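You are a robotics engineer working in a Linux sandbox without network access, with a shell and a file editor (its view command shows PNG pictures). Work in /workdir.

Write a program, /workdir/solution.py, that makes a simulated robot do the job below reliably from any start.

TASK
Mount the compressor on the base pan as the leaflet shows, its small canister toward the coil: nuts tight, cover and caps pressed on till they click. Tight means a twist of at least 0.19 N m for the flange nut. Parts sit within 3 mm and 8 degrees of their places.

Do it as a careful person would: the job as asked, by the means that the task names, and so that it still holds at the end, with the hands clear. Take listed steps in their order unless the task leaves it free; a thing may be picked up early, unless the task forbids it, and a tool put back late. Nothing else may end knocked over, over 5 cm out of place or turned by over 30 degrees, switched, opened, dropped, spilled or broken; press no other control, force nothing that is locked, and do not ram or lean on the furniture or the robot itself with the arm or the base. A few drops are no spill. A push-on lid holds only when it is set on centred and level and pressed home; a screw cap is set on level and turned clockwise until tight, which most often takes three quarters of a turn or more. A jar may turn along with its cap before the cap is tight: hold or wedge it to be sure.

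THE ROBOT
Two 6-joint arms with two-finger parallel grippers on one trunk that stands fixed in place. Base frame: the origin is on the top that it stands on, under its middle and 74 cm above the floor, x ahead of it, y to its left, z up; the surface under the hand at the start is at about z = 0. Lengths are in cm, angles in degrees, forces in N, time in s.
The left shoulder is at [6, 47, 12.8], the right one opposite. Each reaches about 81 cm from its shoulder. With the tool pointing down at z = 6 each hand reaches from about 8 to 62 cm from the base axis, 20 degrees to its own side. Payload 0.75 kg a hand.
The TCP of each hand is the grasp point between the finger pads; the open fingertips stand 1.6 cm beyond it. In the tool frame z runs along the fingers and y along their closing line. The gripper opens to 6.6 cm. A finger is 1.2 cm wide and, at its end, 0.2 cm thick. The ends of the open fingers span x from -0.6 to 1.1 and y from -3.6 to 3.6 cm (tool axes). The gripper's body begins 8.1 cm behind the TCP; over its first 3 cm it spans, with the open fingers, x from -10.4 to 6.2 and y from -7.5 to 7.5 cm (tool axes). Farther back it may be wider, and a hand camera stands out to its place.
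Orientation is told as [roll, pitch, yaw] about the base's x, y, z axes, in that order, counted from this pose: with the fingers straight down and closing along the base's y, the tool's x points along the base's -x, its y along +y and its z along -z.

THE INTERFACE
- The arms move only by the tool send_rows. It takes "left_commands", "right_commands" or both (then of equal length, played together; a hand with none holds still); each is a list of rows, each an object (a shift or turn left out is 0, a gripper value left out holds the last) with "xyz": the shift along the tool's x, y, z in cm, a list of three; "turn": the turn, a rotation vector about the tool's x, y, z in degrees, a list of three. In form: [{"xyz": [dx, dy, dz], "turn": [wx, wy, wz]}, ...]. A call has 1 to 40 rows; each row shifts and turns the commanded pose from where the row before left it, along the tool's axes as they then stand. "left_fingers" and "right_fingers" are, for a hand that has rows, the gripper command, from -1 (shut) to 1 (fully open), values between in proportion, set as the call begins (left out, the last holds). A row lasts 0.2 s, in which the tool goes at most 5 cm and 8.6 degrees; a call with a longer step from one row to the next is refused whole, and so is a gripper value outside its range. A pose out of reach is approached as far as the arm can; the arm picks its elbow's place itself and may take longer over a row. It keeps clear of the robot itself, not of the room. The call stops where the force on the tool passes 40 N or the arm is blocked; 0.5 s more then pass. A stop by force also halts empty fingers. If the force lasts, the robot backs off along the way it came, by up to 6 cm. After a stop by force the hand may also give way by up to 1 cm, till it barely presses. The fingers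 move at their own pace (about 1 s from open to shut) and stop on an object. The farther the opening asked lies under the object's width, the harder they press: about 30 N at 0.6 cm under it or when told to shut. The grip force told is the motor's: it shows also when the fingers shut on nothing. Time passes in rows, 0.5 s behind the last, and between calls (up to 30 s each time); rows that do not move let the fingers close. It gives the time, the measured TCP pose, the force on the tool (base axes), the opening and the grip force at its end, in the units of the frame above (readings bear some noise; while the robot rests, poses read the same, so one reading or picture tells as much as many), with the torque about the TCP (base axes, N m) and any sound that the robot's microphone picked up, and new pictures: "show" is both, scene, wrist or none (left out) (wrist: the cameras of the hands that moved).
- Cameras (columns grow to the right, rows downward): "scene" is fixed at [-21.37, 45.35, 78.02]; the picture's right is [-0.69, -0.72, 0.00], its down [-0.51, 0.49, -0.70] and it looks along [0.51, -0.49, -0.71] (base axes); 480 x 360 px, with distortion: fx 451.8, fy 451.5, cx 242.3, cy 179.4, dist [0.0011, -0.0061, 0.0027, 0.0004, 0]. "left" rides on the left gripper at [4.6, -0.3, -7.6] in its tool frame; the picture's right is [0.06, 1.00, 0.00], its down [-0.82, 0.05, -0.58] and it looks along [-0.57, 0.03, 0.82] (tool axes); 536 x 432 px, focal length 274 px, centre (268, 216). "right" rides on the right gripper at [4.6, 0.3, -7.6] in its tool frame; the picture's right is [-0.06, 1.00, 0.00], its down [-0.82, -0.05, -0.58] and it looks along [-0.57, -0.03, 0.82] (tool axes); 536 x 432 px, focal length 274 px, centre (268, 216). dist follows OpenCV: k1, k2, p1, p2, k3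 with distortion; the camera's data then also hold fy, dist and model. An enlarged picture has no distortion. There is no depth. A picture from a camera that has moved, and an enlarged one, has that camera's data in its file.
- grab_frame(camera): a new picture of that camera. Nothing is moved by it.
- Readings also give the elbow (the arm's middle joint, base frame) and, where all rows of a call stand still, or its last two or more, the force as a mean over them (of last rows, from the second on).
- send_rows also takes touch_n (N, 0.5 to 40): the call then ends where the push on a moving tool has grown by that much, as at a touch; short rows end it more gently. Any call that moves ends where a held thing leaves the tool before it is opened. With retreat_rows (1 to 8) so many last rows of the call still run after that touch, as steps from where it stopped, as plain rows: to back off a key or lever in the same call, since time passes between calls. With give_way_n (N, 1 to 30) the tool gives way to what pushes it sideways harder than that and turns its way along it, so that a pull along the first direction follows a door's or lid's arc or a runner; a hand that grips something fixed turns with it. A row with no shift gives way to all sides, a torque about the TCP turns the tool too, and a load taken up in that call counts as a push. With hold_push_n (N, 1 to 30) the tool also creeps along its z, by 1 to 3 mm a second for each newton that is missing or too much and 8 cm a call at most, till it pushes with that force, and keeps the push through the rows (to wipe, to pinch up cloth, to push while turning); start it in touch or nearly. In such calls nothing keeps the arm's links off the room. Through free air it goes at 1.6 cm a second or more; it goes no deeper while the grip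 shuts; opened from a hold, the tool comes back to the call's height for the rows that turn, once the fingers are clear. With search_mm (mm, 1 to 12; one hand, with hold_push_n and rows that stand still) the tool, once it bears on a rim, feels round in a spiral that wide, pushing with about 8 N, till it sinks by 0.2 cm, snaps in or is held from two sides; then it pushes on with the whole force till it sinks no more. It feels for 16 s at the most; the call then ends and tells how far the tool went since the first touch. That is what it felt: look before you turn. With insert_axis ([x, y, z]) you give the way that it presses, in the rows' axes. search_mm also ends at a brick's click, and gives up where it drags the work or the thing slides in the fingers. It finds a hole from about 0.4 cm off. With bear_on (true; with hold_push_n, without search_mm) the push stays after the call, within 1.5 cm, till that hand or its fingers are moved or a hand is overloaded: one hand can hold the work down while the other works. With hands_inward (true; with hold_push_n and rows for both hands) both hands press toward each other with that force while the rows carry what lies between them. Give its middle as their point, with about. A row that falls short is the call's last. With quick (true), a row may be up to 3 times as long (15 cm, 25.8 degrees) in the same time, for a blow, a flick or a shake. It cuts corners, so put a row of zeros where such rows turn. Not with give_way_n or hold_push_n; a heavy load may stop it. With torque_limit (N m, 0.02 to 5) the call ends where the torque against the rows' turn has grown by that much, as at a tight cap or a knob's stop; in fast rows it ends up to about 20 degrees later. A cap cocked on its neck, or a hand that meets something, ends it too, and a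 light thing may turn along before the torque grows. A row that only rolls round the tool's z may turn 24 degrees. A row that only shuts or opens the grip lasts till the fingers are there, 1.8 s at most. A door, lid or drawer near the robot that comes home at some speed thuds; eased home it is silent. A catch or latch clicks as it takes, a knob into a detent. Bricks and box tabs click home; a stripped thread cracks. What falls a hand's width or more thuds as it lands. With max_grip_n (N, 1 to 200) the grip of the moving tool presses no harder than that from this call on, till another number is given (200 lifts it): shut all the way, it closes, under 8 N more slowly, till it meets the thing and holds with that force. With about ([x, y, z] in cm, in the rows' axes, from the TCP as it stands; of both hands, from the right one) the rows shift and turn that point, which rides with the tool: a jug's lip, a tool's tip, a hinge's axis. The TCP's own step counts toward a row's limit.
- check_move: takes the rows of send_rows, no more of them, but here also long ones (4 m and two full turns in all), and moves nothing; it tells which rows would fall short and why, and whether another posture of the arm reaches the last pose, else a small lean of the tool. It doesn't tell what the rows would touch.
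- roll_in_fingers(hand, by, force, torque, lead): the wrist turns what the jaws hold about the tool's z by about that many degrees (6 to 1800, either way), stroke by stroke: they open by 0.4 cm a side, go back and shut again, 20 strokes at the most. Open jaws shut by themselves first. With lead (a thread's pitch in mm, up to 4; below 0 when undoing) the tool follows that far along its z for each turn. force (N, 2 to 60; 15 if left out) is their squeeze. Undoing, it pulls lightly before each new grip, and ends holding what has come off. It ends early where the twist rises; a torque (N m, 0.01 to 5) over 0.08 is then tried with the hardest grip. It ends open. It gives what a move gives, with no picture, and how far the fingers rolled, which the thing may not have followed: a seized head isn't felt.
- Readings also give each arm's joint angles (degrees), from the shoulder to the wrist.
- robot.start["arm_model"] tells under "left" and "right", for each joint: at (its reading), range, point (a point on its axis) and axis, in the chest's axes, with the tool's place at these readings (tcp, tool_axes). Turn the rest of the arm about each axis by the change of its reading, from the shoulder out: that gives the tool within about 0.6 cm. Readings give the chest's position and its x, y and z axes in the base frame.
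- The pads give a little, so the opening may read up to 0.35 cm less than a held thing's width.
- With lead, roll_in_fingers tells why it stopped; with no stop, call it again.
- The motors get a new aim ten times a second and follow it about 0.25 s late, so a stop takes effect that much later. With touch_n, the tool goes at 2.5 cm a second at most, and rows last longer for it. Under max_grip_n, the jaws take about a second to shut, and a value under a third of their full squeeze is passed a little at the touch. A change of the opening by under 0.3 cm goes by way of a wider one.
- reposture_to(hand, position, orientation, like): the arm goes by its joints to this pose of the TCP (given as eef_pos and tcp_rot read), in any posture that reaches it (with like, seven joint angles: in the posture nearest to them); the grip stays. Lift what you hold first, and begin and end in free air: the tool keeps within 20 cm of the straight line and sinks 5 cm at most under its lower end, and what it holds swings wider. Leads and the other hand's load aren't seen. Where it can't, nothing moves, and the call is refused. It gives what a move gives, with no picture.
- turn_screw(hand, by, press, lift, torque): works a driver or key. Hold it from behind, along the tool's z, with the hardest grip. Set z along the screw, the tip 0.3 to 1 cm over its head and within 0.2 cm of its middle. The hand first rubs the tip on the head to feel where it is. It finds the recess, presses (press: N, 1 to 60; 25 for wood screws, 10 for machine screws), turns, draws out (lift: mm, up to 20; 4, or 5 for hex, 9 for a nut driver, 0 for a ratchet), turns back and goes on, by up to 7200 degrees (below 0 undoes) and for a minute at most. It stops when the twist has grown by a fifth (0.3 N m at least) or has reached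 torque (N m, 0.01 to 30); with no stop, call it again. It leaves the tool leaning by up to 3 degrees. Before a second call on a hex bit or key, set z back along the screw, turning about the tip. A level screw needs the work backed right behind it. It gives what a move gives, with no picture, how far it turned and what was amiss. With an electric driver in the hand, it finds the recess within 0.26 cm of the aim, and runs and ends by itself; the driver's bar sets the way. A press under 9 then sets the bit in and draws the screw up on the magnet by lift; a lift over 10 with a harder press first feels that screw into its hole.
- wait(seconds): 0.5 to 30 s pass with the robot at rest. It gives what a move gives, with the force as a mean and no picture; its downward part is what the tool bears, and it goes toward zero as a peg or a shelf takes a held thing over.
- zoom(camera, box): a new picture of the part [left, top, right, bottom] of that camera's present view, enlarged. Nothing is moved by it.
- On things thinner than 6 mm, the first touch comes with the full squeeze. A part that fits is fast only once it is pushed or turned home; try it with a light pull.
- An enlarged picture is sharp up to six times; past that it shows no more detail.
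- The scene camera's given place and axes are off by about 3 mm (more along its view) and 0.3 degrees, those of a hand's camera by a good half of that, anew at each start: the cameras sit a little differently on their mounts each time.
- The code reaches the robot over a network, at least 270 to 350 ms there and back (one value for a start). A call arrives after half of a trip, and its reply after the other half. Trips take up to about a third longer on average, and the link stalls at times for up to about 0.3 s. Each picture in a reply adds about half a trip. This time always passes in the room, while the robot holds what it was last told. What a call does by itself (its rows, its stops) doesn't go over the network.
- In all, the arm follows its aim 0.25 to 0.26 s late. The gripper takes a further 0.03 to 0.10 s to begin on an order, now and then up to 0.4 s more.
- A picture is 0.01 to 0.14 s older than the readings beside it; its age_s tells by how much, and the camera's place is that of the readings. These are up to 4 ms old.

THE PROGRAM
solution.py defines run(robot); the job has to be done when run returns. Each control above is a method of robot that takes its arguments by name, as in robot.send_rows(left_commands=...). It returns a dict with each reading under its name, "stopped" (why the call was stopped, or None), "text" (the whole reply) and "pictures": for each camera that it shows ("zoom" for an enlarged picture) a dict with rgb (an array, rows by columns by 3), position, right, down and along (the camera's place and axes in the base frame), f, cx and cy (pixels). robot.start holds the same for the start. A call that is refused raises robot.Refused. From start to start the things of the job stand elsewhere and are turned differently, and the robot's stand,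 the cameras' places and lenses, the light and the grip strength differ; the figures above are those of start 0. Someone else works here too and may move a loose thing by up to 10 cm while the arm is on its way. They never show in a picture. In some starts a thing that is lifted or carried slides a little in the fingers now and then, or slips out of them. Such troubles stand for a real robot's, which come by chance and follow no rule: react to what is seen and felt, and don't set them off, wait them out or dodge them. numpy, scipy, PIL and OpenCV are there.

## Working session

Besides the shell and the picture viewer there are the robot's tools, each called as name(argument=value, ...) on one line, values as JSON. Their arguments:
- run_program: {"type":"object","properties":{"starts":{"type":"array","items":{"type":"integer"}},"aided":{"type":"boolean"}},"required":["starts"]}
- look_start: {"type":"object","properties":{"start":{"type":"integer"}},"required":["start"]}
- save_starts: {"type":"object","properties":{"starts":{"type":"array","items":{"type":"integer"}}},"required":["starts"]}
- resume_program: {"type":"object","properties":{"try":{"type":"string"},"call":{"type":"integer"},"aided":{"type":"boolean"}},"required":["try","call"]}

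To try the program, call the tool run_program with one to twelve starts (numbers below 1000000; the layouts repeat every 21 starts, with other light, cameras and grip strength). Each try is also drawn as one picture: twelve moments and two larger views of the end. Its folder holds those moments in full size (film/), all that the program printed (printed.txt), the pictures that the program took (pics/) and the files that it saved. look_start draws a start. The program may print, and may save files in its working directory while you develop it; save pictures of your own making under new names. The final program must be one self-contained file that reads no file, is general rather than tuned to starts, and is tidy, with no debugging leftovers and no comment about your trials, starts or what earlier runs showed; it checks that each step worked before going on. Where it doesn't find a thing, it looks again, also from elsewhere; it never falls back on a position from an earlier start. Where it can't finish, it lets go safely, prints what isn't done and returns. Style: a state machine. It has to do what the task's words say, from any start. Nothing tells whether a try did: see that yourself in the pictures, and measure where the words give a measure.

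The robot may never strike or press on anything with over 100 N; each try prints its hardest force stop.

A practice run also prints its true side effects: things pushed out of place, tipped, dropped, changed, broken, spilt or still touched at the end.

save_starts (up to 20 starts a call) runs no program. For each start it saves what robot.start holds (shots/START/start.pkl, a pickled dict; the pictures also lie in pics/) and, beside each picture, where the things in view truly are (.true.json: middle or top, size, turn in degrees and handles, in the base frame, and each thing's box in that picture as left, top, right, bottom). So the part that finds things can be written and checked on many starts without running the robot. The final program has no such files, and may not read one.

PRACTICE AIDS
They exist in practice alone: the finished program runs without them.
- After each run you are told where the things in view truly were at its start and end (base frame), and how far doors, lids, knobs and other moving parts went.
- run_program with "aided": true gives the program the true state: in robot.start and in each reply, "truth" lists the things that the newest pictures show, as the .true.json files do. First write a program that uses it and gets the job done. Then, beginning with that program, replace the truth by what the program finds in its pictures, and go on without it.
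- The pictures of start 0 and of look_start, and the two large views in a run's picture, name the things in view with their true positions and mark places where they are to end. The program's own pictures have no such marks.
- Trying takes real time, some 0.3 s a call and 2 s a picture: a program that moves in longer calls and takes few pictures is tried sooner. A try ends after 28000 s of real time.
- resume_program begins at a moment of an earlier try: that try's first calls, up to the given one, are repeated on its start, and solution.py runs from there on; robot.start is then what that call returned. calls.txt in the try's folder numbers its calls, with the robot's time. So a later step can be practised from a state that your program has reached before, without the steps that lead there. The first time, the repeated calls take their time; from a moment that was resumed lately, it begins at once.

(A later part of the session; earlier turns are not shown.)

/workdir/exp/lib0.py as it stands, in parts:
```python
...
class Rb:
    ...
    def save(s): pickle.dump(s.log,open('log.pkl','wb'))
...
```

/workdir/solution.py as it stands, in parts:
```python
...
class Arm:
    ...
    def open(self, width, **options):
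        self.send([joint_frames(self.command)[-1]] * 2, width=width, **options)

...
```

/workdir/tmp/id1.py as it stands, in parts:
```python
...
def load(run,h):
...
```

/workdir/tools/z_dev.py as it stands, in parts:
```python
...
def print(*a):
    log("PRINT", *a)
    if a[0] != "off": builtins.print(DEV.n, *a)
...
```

View /workdir/runs/066_start124/film.png

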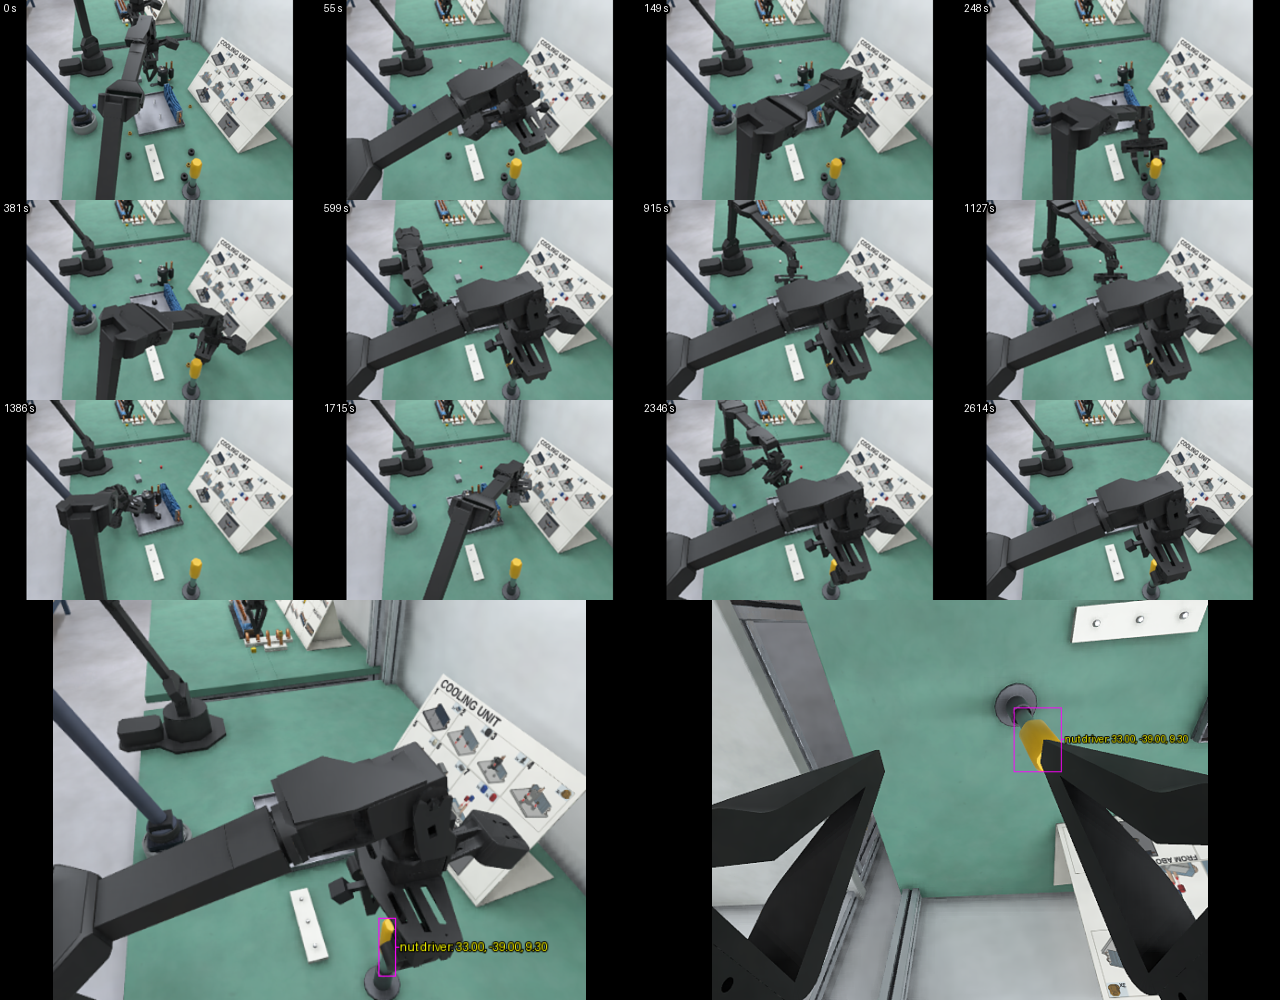

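```bash
cd /workdir && cat > tmp/endcheck.py <<'E'
import glob,json,re,numpy as np,cv2
from PIL import Image
ends={112:(22.6,-5.2,5),114:(26.9,10.3,1),117:(27.8,-5.5,1),120:(23.4,-5.2,1),121:(26.9,-.1,2),124:(27.2,-.5,2),126:(28.1,-.9,4),128:(27.6,-4.9,5),129:(27.7,.4,2),131:(27.9,-.2,5),136:(27.7,-4.7,3),140:(17.8,-5.8,2)}
rows=[]
for s,(x,y,yaw) in ends.items():
    P=sorted(glob.glob(f'runs/066_start{s}/pics/*.png'),key=lambda p:int(p.split('/')[-1].split('_')[0]))
    J=[json.load(open(p[:-4]+'.json')) for p in P]
    def proj(j,pt):
        d=np.array(pt)-j['position']; z=d@j['along']; return np.array([j['cx']+j['f']*(d@j['right'])/z, j['cy']+j['f']*(d@j['down'])/z]),z
    def tile(i,crop=None):
        im=np.array(Image.open(P[i]).convert('RGB'))
        if crop is not None:
            c,z=proj(J[i],crop); r=int(J[i]['f']*9/z); im=cv2.getRectSubPix(im,(2*r,int(1.6*r)),tuple(map(float,c)))
        im=cv2.resize(im,(250,200),interpolation=cv2.INTER_AREA if crop is None else cv2.INTER_CUBIC); cv2.putText(im,f"{s} {P[i].split('/')[-1][:-4]}",(2,12),0,.45,(255,255,0),1); return im
    whole=[i for i,p in enumerate(P) if 'zoom' not in p and np.hypot(J[i]['position'][0]-x,J[i]['position'][1]-y)<9 and J[i]['position'][2]<33]
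    top=[]
    for i,p in enumerate(P):
        c,z=proj(J[i],(x+1,y,12.5))
        if 'zoom' in p and i>len(P)*.7 and 5<z<18 and 100<c[0]<440 and 60<c[1]<380 and J[i]['f']<800 and J[i]['position'][2]>19: top.append(i)
    pick=[top[min(k,len(top)-1)] for k in (1,2,3)]+top[-1:]
    rows.append(np.hstack([tile(whole[-1],(x+.5,y,4))]+[tile(i) for i in pick]))
Image.fromarray(np.vstack(rows[:6])).save('tmp/m.png'); Image.fromarray(np.vstack(rows[6:])).save('tmp/m2.png')
E
python3 tmp/endcheck.py; grep -l "Not done" runs/066*/printed.txt; cmp solution.py runs/066_start124/solution.py && echo same
```

```text
same
```

View /workdir/tmp/m.png

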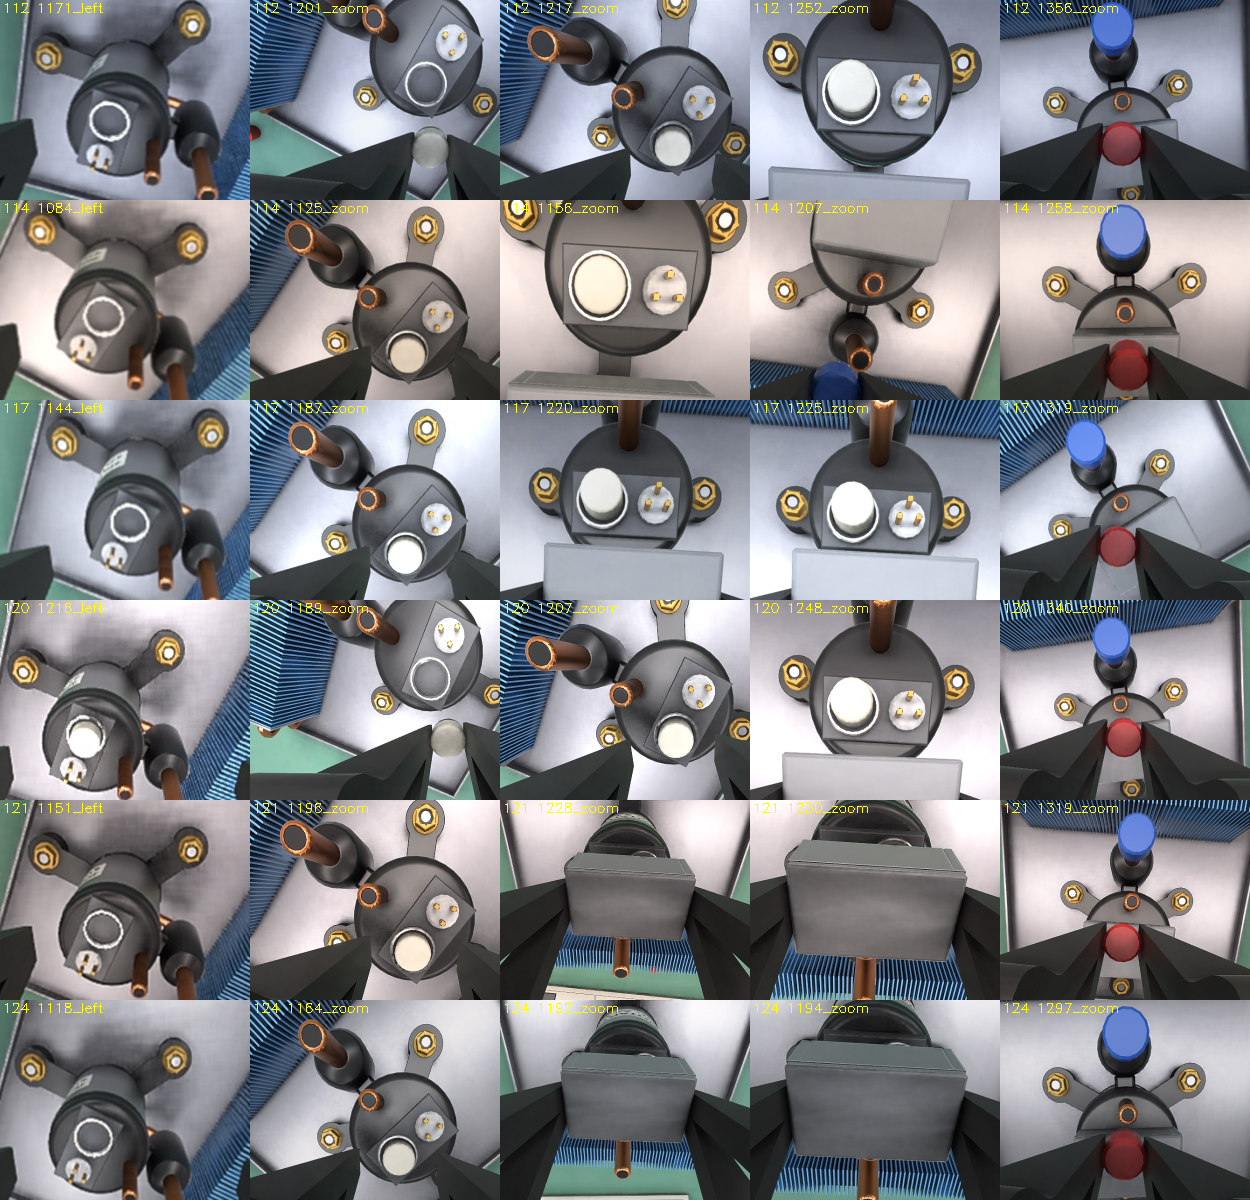

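View /workdir/tmp/m2.png

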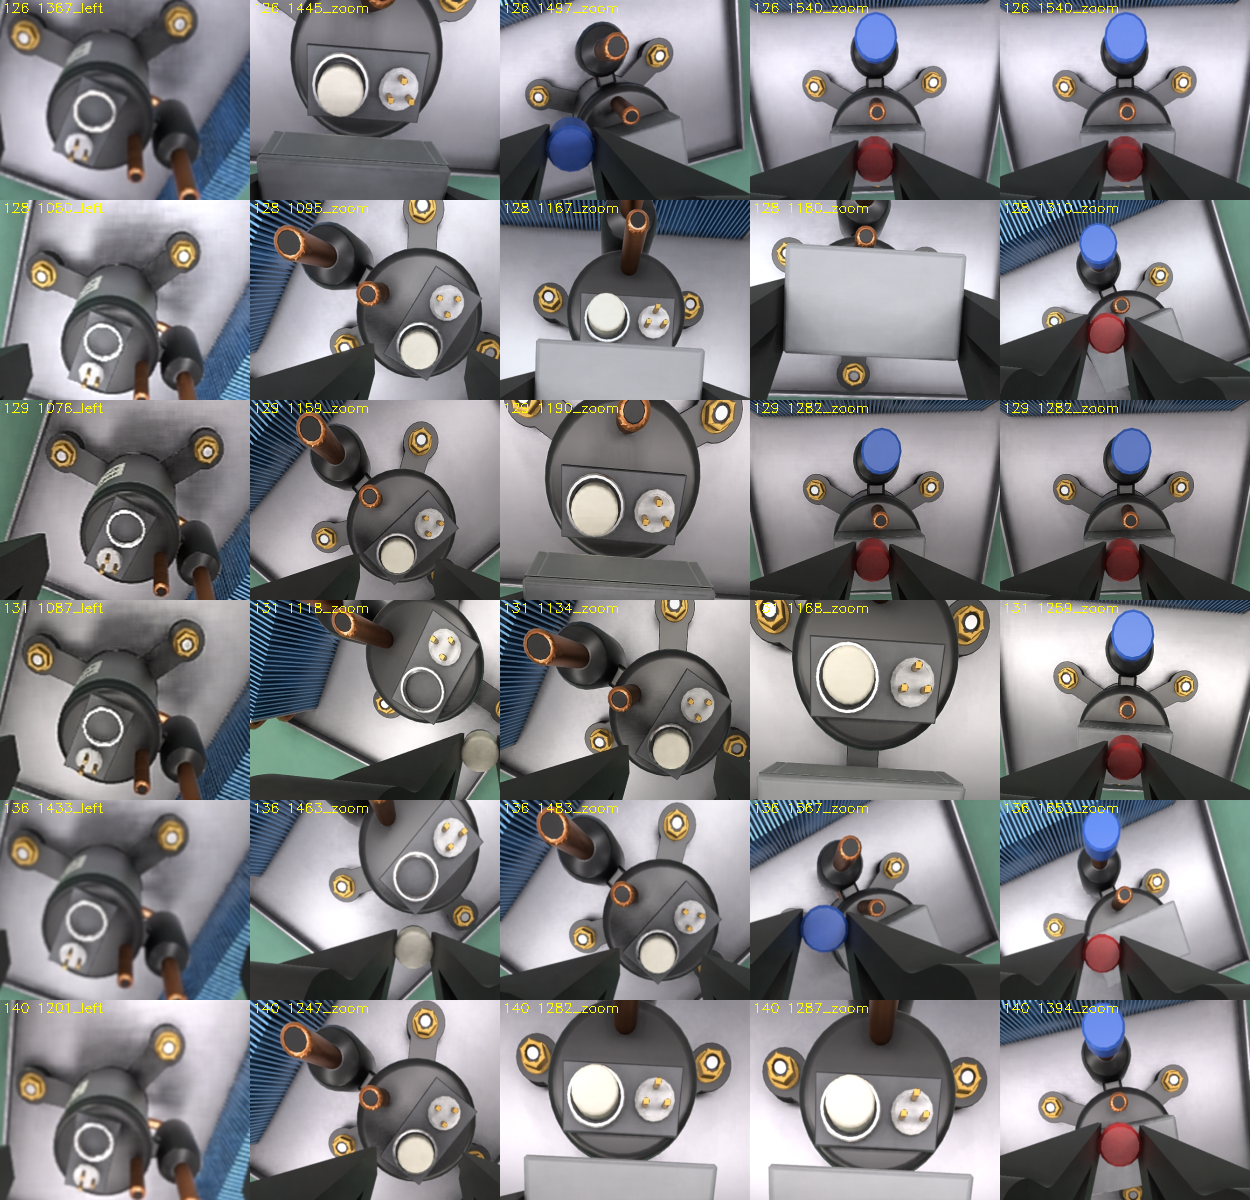

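```bash
cd /workdir && grep -H "PRINT.*\(run_down\|tighten\)" runs/0{59,60,63,64}*/log.txt | sed 's/runs.//; s/.log.txt//' ; echo; for r in runs/06[34]*; do echo -n "${r:5} $(grep -c TWIST $r/log.txt): "; grep -o "TWIST [-0-9.]*" $r/log.txt | cut -d' ' -f2 | tr '\n' ' '; grep TWIST $r/log.txt | head -1 | grep -o " g[0-9.]*"; done; cat > tmp/seq.py <<'E'
import glob,json,sys,numpy as np,cv2
from PIL import Image
r=sys.argv[1]; C=[l.split() for l in open(f'runs/{r}/calls.txt')]
names=[c[-1] for c in C]; tw=[int(C[i][0]) for i in range(len(C)-3) if names[i:i+4]==['wait']*3+['send_rows']]
print(r,len(tw),tw)
E
for s in 112 114 117 120 121 124 126 128 129 131 136 140; do python3 tmp/seq.py 066_start$s; done
```

```text
059_start62:[713 1626s] PRINT flange nut, run_down: the fingers missed the nut
059_start68:[409 829s] PRINT flange nut, run_down: the fingers missed the nut
059_start72:[328 658s] PRINT flange nut, run_down: the fingers missed the nut
060_start81:[596 1199s] PRINT flange nut, run_down: the fingers missed the nut
060_start83:[779 1662s] PRINT flange nut, run_down: the fingers missed the nut
060_start86:[1245 2670s] PRINT flange nut, tighten: the nut does not come tight
060_start86:[1314 2804s] PRINT flange nut, run_down: the fingers missed the nut
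064_start100:[686 1435s] PRINT flange nut, run_down: the fingers missed the nut
064_start106:[758 1646s] PRINT flange nut, run_down: the fingers missed the nut
064_start110:[692 1554s] PRINT flange nut, run_down: the fingers missed the nut
064_start115:[1038 2235s] PRINT flange nut, tighten: the nut does not come tight

063_start102 6: -0.09 -0.15 -0.05 -0.02 -0.01 0.38  g33.0
063_start104 7: 0.14 0.33 0.28 0.21 0.24 0.32 0.22  g22.4
063_start105 6: 0.37 0.37 0.19 -0.14 -0.10 -0.10  g32.5
063_start107 9: 0.24 0.25 -0.18 0.35 0.21 0.20 0.20 0.20 0.24  g24.8
063_start109 6: 0.36 0.30 0.29 -0.07 0.26 0.31  g32.8
063_start92 6: -0.13 -0.12 -0.12 -0.08 -0.01 0.31  g33.1
063_start93 6: 0.25 0.01 -0.16 0.26 0.30 0.26  g32.9
063_start94 6: 0.28 0.34 0.29 -0.10 0.00 0.26  g31.1
063_start95 6: -0.08 -0.10 -0.12 -0.15 0.29 0.27  g33.3
063_start96 6: 0.34 -0.06 0.28 0.23 0.32 0.24  g21.8
063_start97 7: 0.11 -0.17 -0.20 0.43 -0.13 0.24 0.02  g32.2
063_start98 6: 0.31 -0.05 0.34 -0.08 0.25 0.24  g32.9
064_start100 4: -0.05 0.02 0.24 0.26  g33.2
064_start101 7: -0.08 0.01 0.25 -0.05 0.22 0.12 0.23  g28.8
064_start103 6: -0.11 -0.06 -0.11 -0.22 -0.03 0.31  g32.7
064_start106 6: -0.05 -0.11 0.27 -0.12 0.26 0.29  g25.1
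064_start108 4: -0.17 -0.08 -0.18 -0.14  g33.1
064_start110 6: 0.31 0.40 0.30 0.25 0.08 0.30  g32.7
064_start111 6: 0.46 -0.10 -0.15 -0.12 0.29 -0.21  g32.7
064_start115 14: 0.23 0.28 -0.15 -0.19 0.21 0.20 0.10 0.19 0.29 0.15 0.21 0.16 0.17 0.25  g24.3
064_start116 6: 0.33 0.33 0.31 0.35 0.24 0.24  g25.4
064_start119 7: 0.29 -0.06 0.10 -0.11 -0.14 -0.15 -0.05  g32.1
064_start123 6: -0.18 -0.08 -0.10 -0.08 0.28 0.31  g33.6
064_start99 7: 0.21 0.27 0.25 0.27 0.16 0.30 0.33  g21.0
066_start112 8 [504, 520, 747, 763, 1032, 1048, 1064, 1079]
066_start114 8 [477, 493, 691, 707, 723, 739, 983, 999]
066_start117 8 [533, 549, 736, 752, 768, 1020, 1036, 1050]
066_start120 12 [482, 496, 674, 690, 944, 960, 976, 990, 1025, 1041, 1056, 1072]
066_start121 7 [573, 589, 786, 802, 1031, 1046, 1060]
066_start124 6 [571, 586, 766, 782, 993, 1026]
066_start126 6 [721, 737, 992, 1008, 1252, 1268]
066_start128 6 [478, 494, 679, 695, 942, 958]
066_start129 7 [506, 522, 720, 736, 953, 968, 984]
066_start131 6 [519, 535, 720, 736, 978, 994]
066_start136 25 [470, 486, 679, 695, 711, 726, 759, 775, 791, 805, 832, 847, 863, 879, 909, 924, 940, 956, 989, 1005, 1254, 1270, 1284, 1299, 1333]
066_start140 6 [540, 556, 853, 869, 1073, 1105]
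```

```bash
cd /workdir && for r in 064_start115 060_start86 063_start107 064_start99; do echo $r; grep "TWIST\|STATE tighten" runs/$r/log.txt | sed 's/STATE tighten flange nut//; s/  */ /g' | paste - - | sed 's/\t\[[^]]*\]//' | cut -c1-200; done; python3 - <<'E'
import glob,json,numpy as np,cv2
from PIL import Image
r='066_start136'
calls=[int(l.split()[0]) for l in open(f'runs/{r}/calls.txt') if l.split()[-1] in ('grab_frame','zoom')]
pics=sorted(glob.glob(f'runs/{r}/pics/*.png'),key=lambda p:int(p.split('/')[-1].split('_')[0]))
pm=dict(zip(calls[::-1],pics[::-1])); T=[]
for c in sorted(pm):
    if 660<c<1025 and 'zoom' in pm[c]:
        j=json.load(open(pm[c][:-4]+'.json')); im=cv2.resize(np.array(Image.open(pm[c]).convert('RGB')),(160,129),interpolation=cv2.INTER_AREA); cv2.putText(im,str(c),(2,12),0,.45,(255,255,0),1); T.append(im)
T+=[T[0]*0]*(-len(T)%8); Image.fromarray(np.vstack([np.hstack(T[i:i+8]) for i in range(0,len(T),8)])).save('tmp/m.png')
E
```

```text
064_start115
[462 942s] left w2.83 cost15.4 stroke20 lean20 to seat4 cpu93 TWIST 0.23 friction0.08 firedFalse flat3 w1.25>1.25 g24.3 e[ 0.05 0.12 -0.15] trim0.00
[478 966s] left w2.39 cost15.4 stroke20 lean20 to seat4 cpu94 TWIST 0.28 friction0.04 firedFalse flat0 w1.23>1.28 g23.6 e[ 0.05 0.09 -0.17] trim0.00
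[667 1444s] right w2.8 cost14.3 stroke20 lean20 to seat5 cpu114 TWIST -0.15 friction0.14 firedTrue flat-2 w1.24>1.25 g23.4 e[ 0.05 -0.01 -0.1 ] trim0.00
[682 1464s] right w2.42 cost14.3 stroke20 lean20 to seat5 cpu115 TWIST -0.19 friction0.13 firedTrue flat-1 w1.25>1.26 g24.0 e[ 0.02 0.02 -0.11] trim0.00
[897 1996s] right w2.83 cost15.7 stroke20 lean29 to seat6 cpu136 TWIST 0.21 friction0.07 firedFalse flat0 w1.22>1.28 g24.6 e[ 0. -0.03 -0.08] trim0.00
[913 2020s] right w2.38 cost15.7 stroke20 lean29 to seat6 cpu136 TWIST 0.20 friction0.08 firedFalse flat0 w1.23>1.29 g24.1 e[ 0. -0.06 -0.09] trim0.00
[929 2044s] right w2.36 cost15.7 stroke20 lean29 to seat6 cpu137 TWIST 0.10 friction0.08 firedFalse flat-1 w1.26>1.28 g24.3 e[ 0.1 0.02 -0.1 ] trim0.00
[944 2068s] right w2.36 cost15.7 stroke20 lean29 to seat6 cpu138 TWIST 0.19 friction0.02 firedFalse flat-2 w1.22>1.32 g23.8 e[-0.12 -0.37 -0.18] trim0.00
[978 2144s] right w2.75 cost15.7 stroke20 lean29 to seat6 cpu143 TWIST 0.29 friction-0.06 firedFalse flat1 w1.21>1.31 g23.7 e[-0.09 -0.28 -0.14] trim0.00
[994 2167s] right w2.41 cost15.7 stroke20 lean29 to seat6 cpu144 TWIST 0.15 friction0.07 firedFalse flat0 w1.24>1.3 g23.6 e[-0.08 -0.26 -0.11] trim0.00
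[1010 2192s] right w2.38 cost15.7 stroke20 lean29 to seat6 cpu145 TWIST 0.21 friction0.09 firedFalse flat-1 w1.21>1.29 g23.7 e[-0.02 -0.21 -0.11] trim0.00
[1024 2213s] right w2.41 cost15.7 stroke20 lean29 to seat6 cpu145 TWIST 0.16 friction0.08 firedFalse flat-1 w1.23>1.3 g23.8 e[-0.07 -0.23 -0.13] trim0.00
[1050 2254s] right w2.81 cost15.8 stroke20 lean29 to seat6 cpu147 TWIST 0.17 friction0.07 firedFalse flat-1 w1.22>1.3 g23.9 e[-0.03 -0.14 -0.13] trim0.00
[1066 2277s] right w2.4 cost15.8 stroke20 lean29 to seat6 cpu148 TWIST 0.25 friction0.10 firedFalse flat-1 w1.26>1.26 g24.0 e[-0.03 -0.11 -0.1 ] trim0.00
060_start86
[498 1102s] left w2.74 cost14.7 stroke20 lean20 to seat4 cpu123 TWIST 0.18 friction0.12 firedFalse flat0 w1.27>1.3 g20.0 e[ 0.05 0.15 -0.09] trim0.00
[514 1125s] left w2.39 cost14.7 stroke20 lean20 to seat4 cpu124 TWIST 0.37 friction0.00 firedFalse flat-2 w1.26>1.25 g20.4 e[-0. 0.61 -0.22] trim0.00
[529 1150s] left w2.45 cost14.7 stroke20 lean20 to seat4 cpu125 TWIST 0.27 friction0.07 firedFalse flat-6 w1.26>1.31 g19.4 e[ 0.03 0.16 -0.15] trim0.00
[696 1600s] right w2.81 cost14.5 stroke20 lean20 to seat5 cpu152 TWIST 0.21 friction0.14 firedFalse flat-3 w1.26>1.34 g20.0 e[-0.06 0.08 -0.11] trim0.00
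[712 1624s] right w2.44 cost14.5 stroke20 lean20 to seat5 cpu153 TWIST -0.15 friction0.05 firedTrue flat-4 w1.23>1.24 g20.1 e[ 0.01 0.06 -0.08] trim0.00
[728 1647s] right w2.36 cost14.5 stroke20 lean20 to seat5 cpu154 TWIST 0.20 friction0.12 firedFalse flat-3 w1.26>1.3 g19.7 e[-0.19 0.2 -0.19] trim0.00
[744 1672s] right w2.41 cost14.5 stroke20 lean20 to seat5 cpu155 TWIST 0.22 friction0.13 firedFalse flat-6 w1.24>1.32 g20.5 e[-0.09 0.13 -0.18] trim0.00
[1053 2303s] right w2.82 cost14.9 stroke20 lean20 to seat6 cpu184 TWIST 0.16 friction0.10 firedFalse flat0 w1.26>1.26 g20.0 e[ 0.02 0.1 -0.12] trim0.00
[1118 2452s] right w2.78 cost15.7 stroke20 lean29 to seat6 cpu195 TWIST 0.27 friction0.02 firedFalse flat1 w1.24>1.29 g19.9 e[-0.1 -0.18 -0.13] trim0.00
[1134 2476s] right w2.4 cost15.7 stroke20 lean29 to seat6 cpu196 TWIST 0.15 friction0.08 firedFalse flat-0 w1.23>1.33 g20.2 e[ 0.01 0.1 -0.1 ] trim0.00
[1149 2500s] right w2.38 cost15.7 stroke20 lean29 to seat6 cpu197 TWIST 0.05 friction0.15 firedFalse flat-1 w1.26>1.3 g19.9 e[-0.04 0. -0.11] trim0.00
[1183 2576s] right w2.79 cost15.8 stroke20 lean29 to seat6 cpu203 TWIST 0.16 friction0.09 firedFalse flat-0 w1.22>1.33 g20.0 e[-0.14 -0.17 -0.11] trim0.00
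[1199 2600s] right w2.41 cost15.8 stroke20 lean29 to seat6 cpu204 TWIST 0.20 friction0.07 firedFalse flat-1 w1.24>1.3 g20.1 e[-0.13 -0.15 -0.14] trim0.00
[1215 2624s] right w2.41 cost15.8 stroke20 lean29 to seat6 cpu205 TWIST 0.16 friction0.08 firedFalse flat-2 w1.26>1.3 g20.0 e[-0.1 -0.14 -0.11] trim0.00
[1229 2646s] right w2.42 cost15.8 stroke20 lean29 to seat6 cpu205 TWIST 0.11 friction0.08 firedFalse flat-2 w1.24>1.29 g20.3 e[-0.13 -0.23 -0.1 ] trim0.00
[1257 2690s] right w2.81 cost15.9 stroke20 lean29 to seat6 cpu208 TWIST 0.12 friction0.09 firedFalse flat-0 w1.25>1.29 g20.1 e[-0.24 -0.44 -0.25] trim0.00
[1273 2713s] right w2.38 cost15.9 stroke20 lean29 to seat6 cpu209 TWIST 0.13 friction0.09 firedFalse flat-5 w1.23>1.27 g19.9 e[-0.25 -0.38 -0.23] trim0.00
[1357 2890s] right w2.78 cost16.9 stroke20 lean20 to seat6 cpu222 TWIST -0.07 friction0.14 firedTrue flat-0 w1.22>1.24 g20.1 e[ 0.01 -0.11 -0.08] trim0.00
063_start107
[533 1209s] left w2.81 cost14.7 stroke20 lean20 to seat4 cpu113 TWIST 0.24 friction0.09 firedFalse flat-4 w1.28>1.31 g24.8 e[ 0.03 0.17 -0.18] trim0.00
[549 1233s] left w2.41 cost14.7 stroke20 lean20 to seat4 cpu113 TWIST 0.25 friction0.08 firedFalse flat-1 w1.23>1.32 g24.8 e[ 0.01 0.26 -0.18] trim0.00
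[710 1688s] right w2.79 cost14.2 stroke20 lean20 to seat5 cpu132 TWIST -0.18 friction0.04 firedTrue flat-1 w1.25>1.25 g24.7 e[ 0.08 0.03 -0.1 ] trim0.00
[726 1712s] right w2.43 cost14.2 stroke20 lean20 to seat5 cpu133 TWIST 0.35 friction0.14 firedFalse flat-6 w1.22>1.29 g24.8 e[-0.01 0.01 -0.14] trim0.00
[958 2264s] right w2.79 cost15.7 stroke20 lean29 to seat6 cpu150 TWIST 0.21 friction0.07 firedFalse flat-1 w1.24>1.29 g25.0 e[-0.09 -0.19 -0.15] trim0.00
[974 2288s] right w2.39 cost15.7 stroke20 lean29 to seat6 cpu151 TWIST 0.20 friction0.07 firedFalse flat-1 w1.24>1.27 g25.2 e[-0.04 -0.18 -0.14] trim0.00
[988 2311s] right w2.39 cost15.7 stroke20 lean29 to seat6 cpu151 TWIST 0.20 friction0.09 firedFalse flat-2 w1.22>1.33 g25.5 e[-0.11 -0.22 -0.16] trim0.00
[1002 2335s] right w2.36 cost15.7 stroke20 lean29 to seat6 cpu152 TWIST 0.20 friction0.05 firedFalse flat-3 w1.25>1.27 g24.8 e[-0.05 -0.2 -0.14] trim0.00
[1039 2426s] right w2.81 cost15.8 stroke20 lean29 to seat6 cpu157 TWIST 0.24 friction0.07 firedFalse flat-1 w1.29>1.3 g25.3 e[ 0.02 -0.04 -0.17] trim0.00
064_start99
[422 885s] left w2.75 cost15.6 stroke20 lean20 to seat4 cpu70 TWIST 0.21 friction0.06 firedFalse flat1 w1.24>1.3 g21.0 e[ 0.04 0.06 -0.06] trim0.00
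[436 906s] left w2.39 cost15.6 stroke20 lean20 to seat4 cpu71 TWIST 0.27 friction0.08 firedFalse flat0 w1.24>1.28 g21.0 e[-0.01 0.09 -0.12] trim0.00
[670 1514s] left w2.8 cost18.0 stroke20 lean-20 to seat5 cpu94 TWIST 0.25 friction0.10 firedFalse flat-0 w1.3>1.28 g21.4 e[ 0.05 0.01 -0.22] trim0.00
[684 1536s] left w2.36 cost18.0 stroke20 lean-20 to seat5 cpu95 TWIST 0.27 friction0.09 firedFalse flat-4 w1.27>1.33 g21.4 e[-0.04 -0.05 -0.28] trim0.00
[930 2146s] right w2.8 cost17.5 stroke20 lean20 to seat6 cpu119 TWIST 0.16 friction0.13 firedFalse flat0 w1.23>1.29 g20.5 e[-0.05 -0.03 -0.08] trim0.00
[944 2167s] right w2.36 cost17.5 stroke20 lean20 to seat6 cpu119 TWIST 0.30 friction0.10 firedFalse flat-4 w1.25>1.33 g20.6 e[ 0.03 0.16 -0.12] trim0.00
[959 2191s] right w2.42 cost17.5 stroke20 lean20 to seat6 cpu120 TWIST 0.33 friction0.10 firedFalse flat-6 w1.24>1.32 g20.9 e[ 0.06 -0.04 -0.11] trim0.00
```

View /workdir/tmp/m.png

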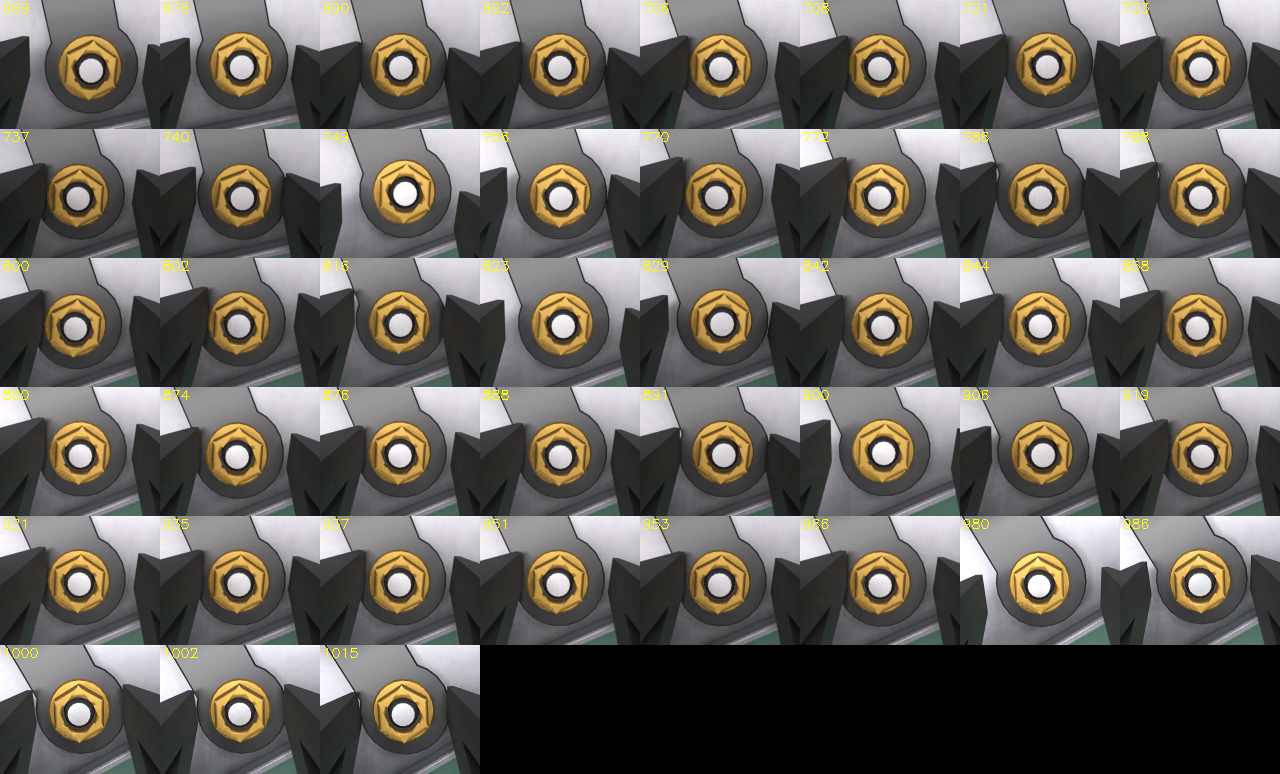

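```bash
cd /workdir && cmp solution.py runs/066_start140/solution.py && echo "solution.py is the tested file"; grep -c "pickle\|truth\|RESUME\|DEV" solution.py; for r in 060_start81 060_start83 064_start100 064_start108; do echo "$r: $(grep -m1 'Not done' runs/$r/printed.txt)"; done; grep -l "Not done" runs/0{59,60,63,64,66}*/printed.txt | wc -l; for k in "not where" "insert:" "missed" "slipped\|has left"; do echo "$k: $(grep -l "$k" runs/066*/printed.txt | wc -l)"; done
```

```text
solution.py is the tested file
0
060_start81: 1564 Not done: flange nut
060_start83: 1478 Not done: flange nut
064_start100: 1509 Not done: flange nut
064_start108: 1065 Not done: flange nut
4
not where: 7
insert:: 7
missed: 4
slipped\|has left: 0
```

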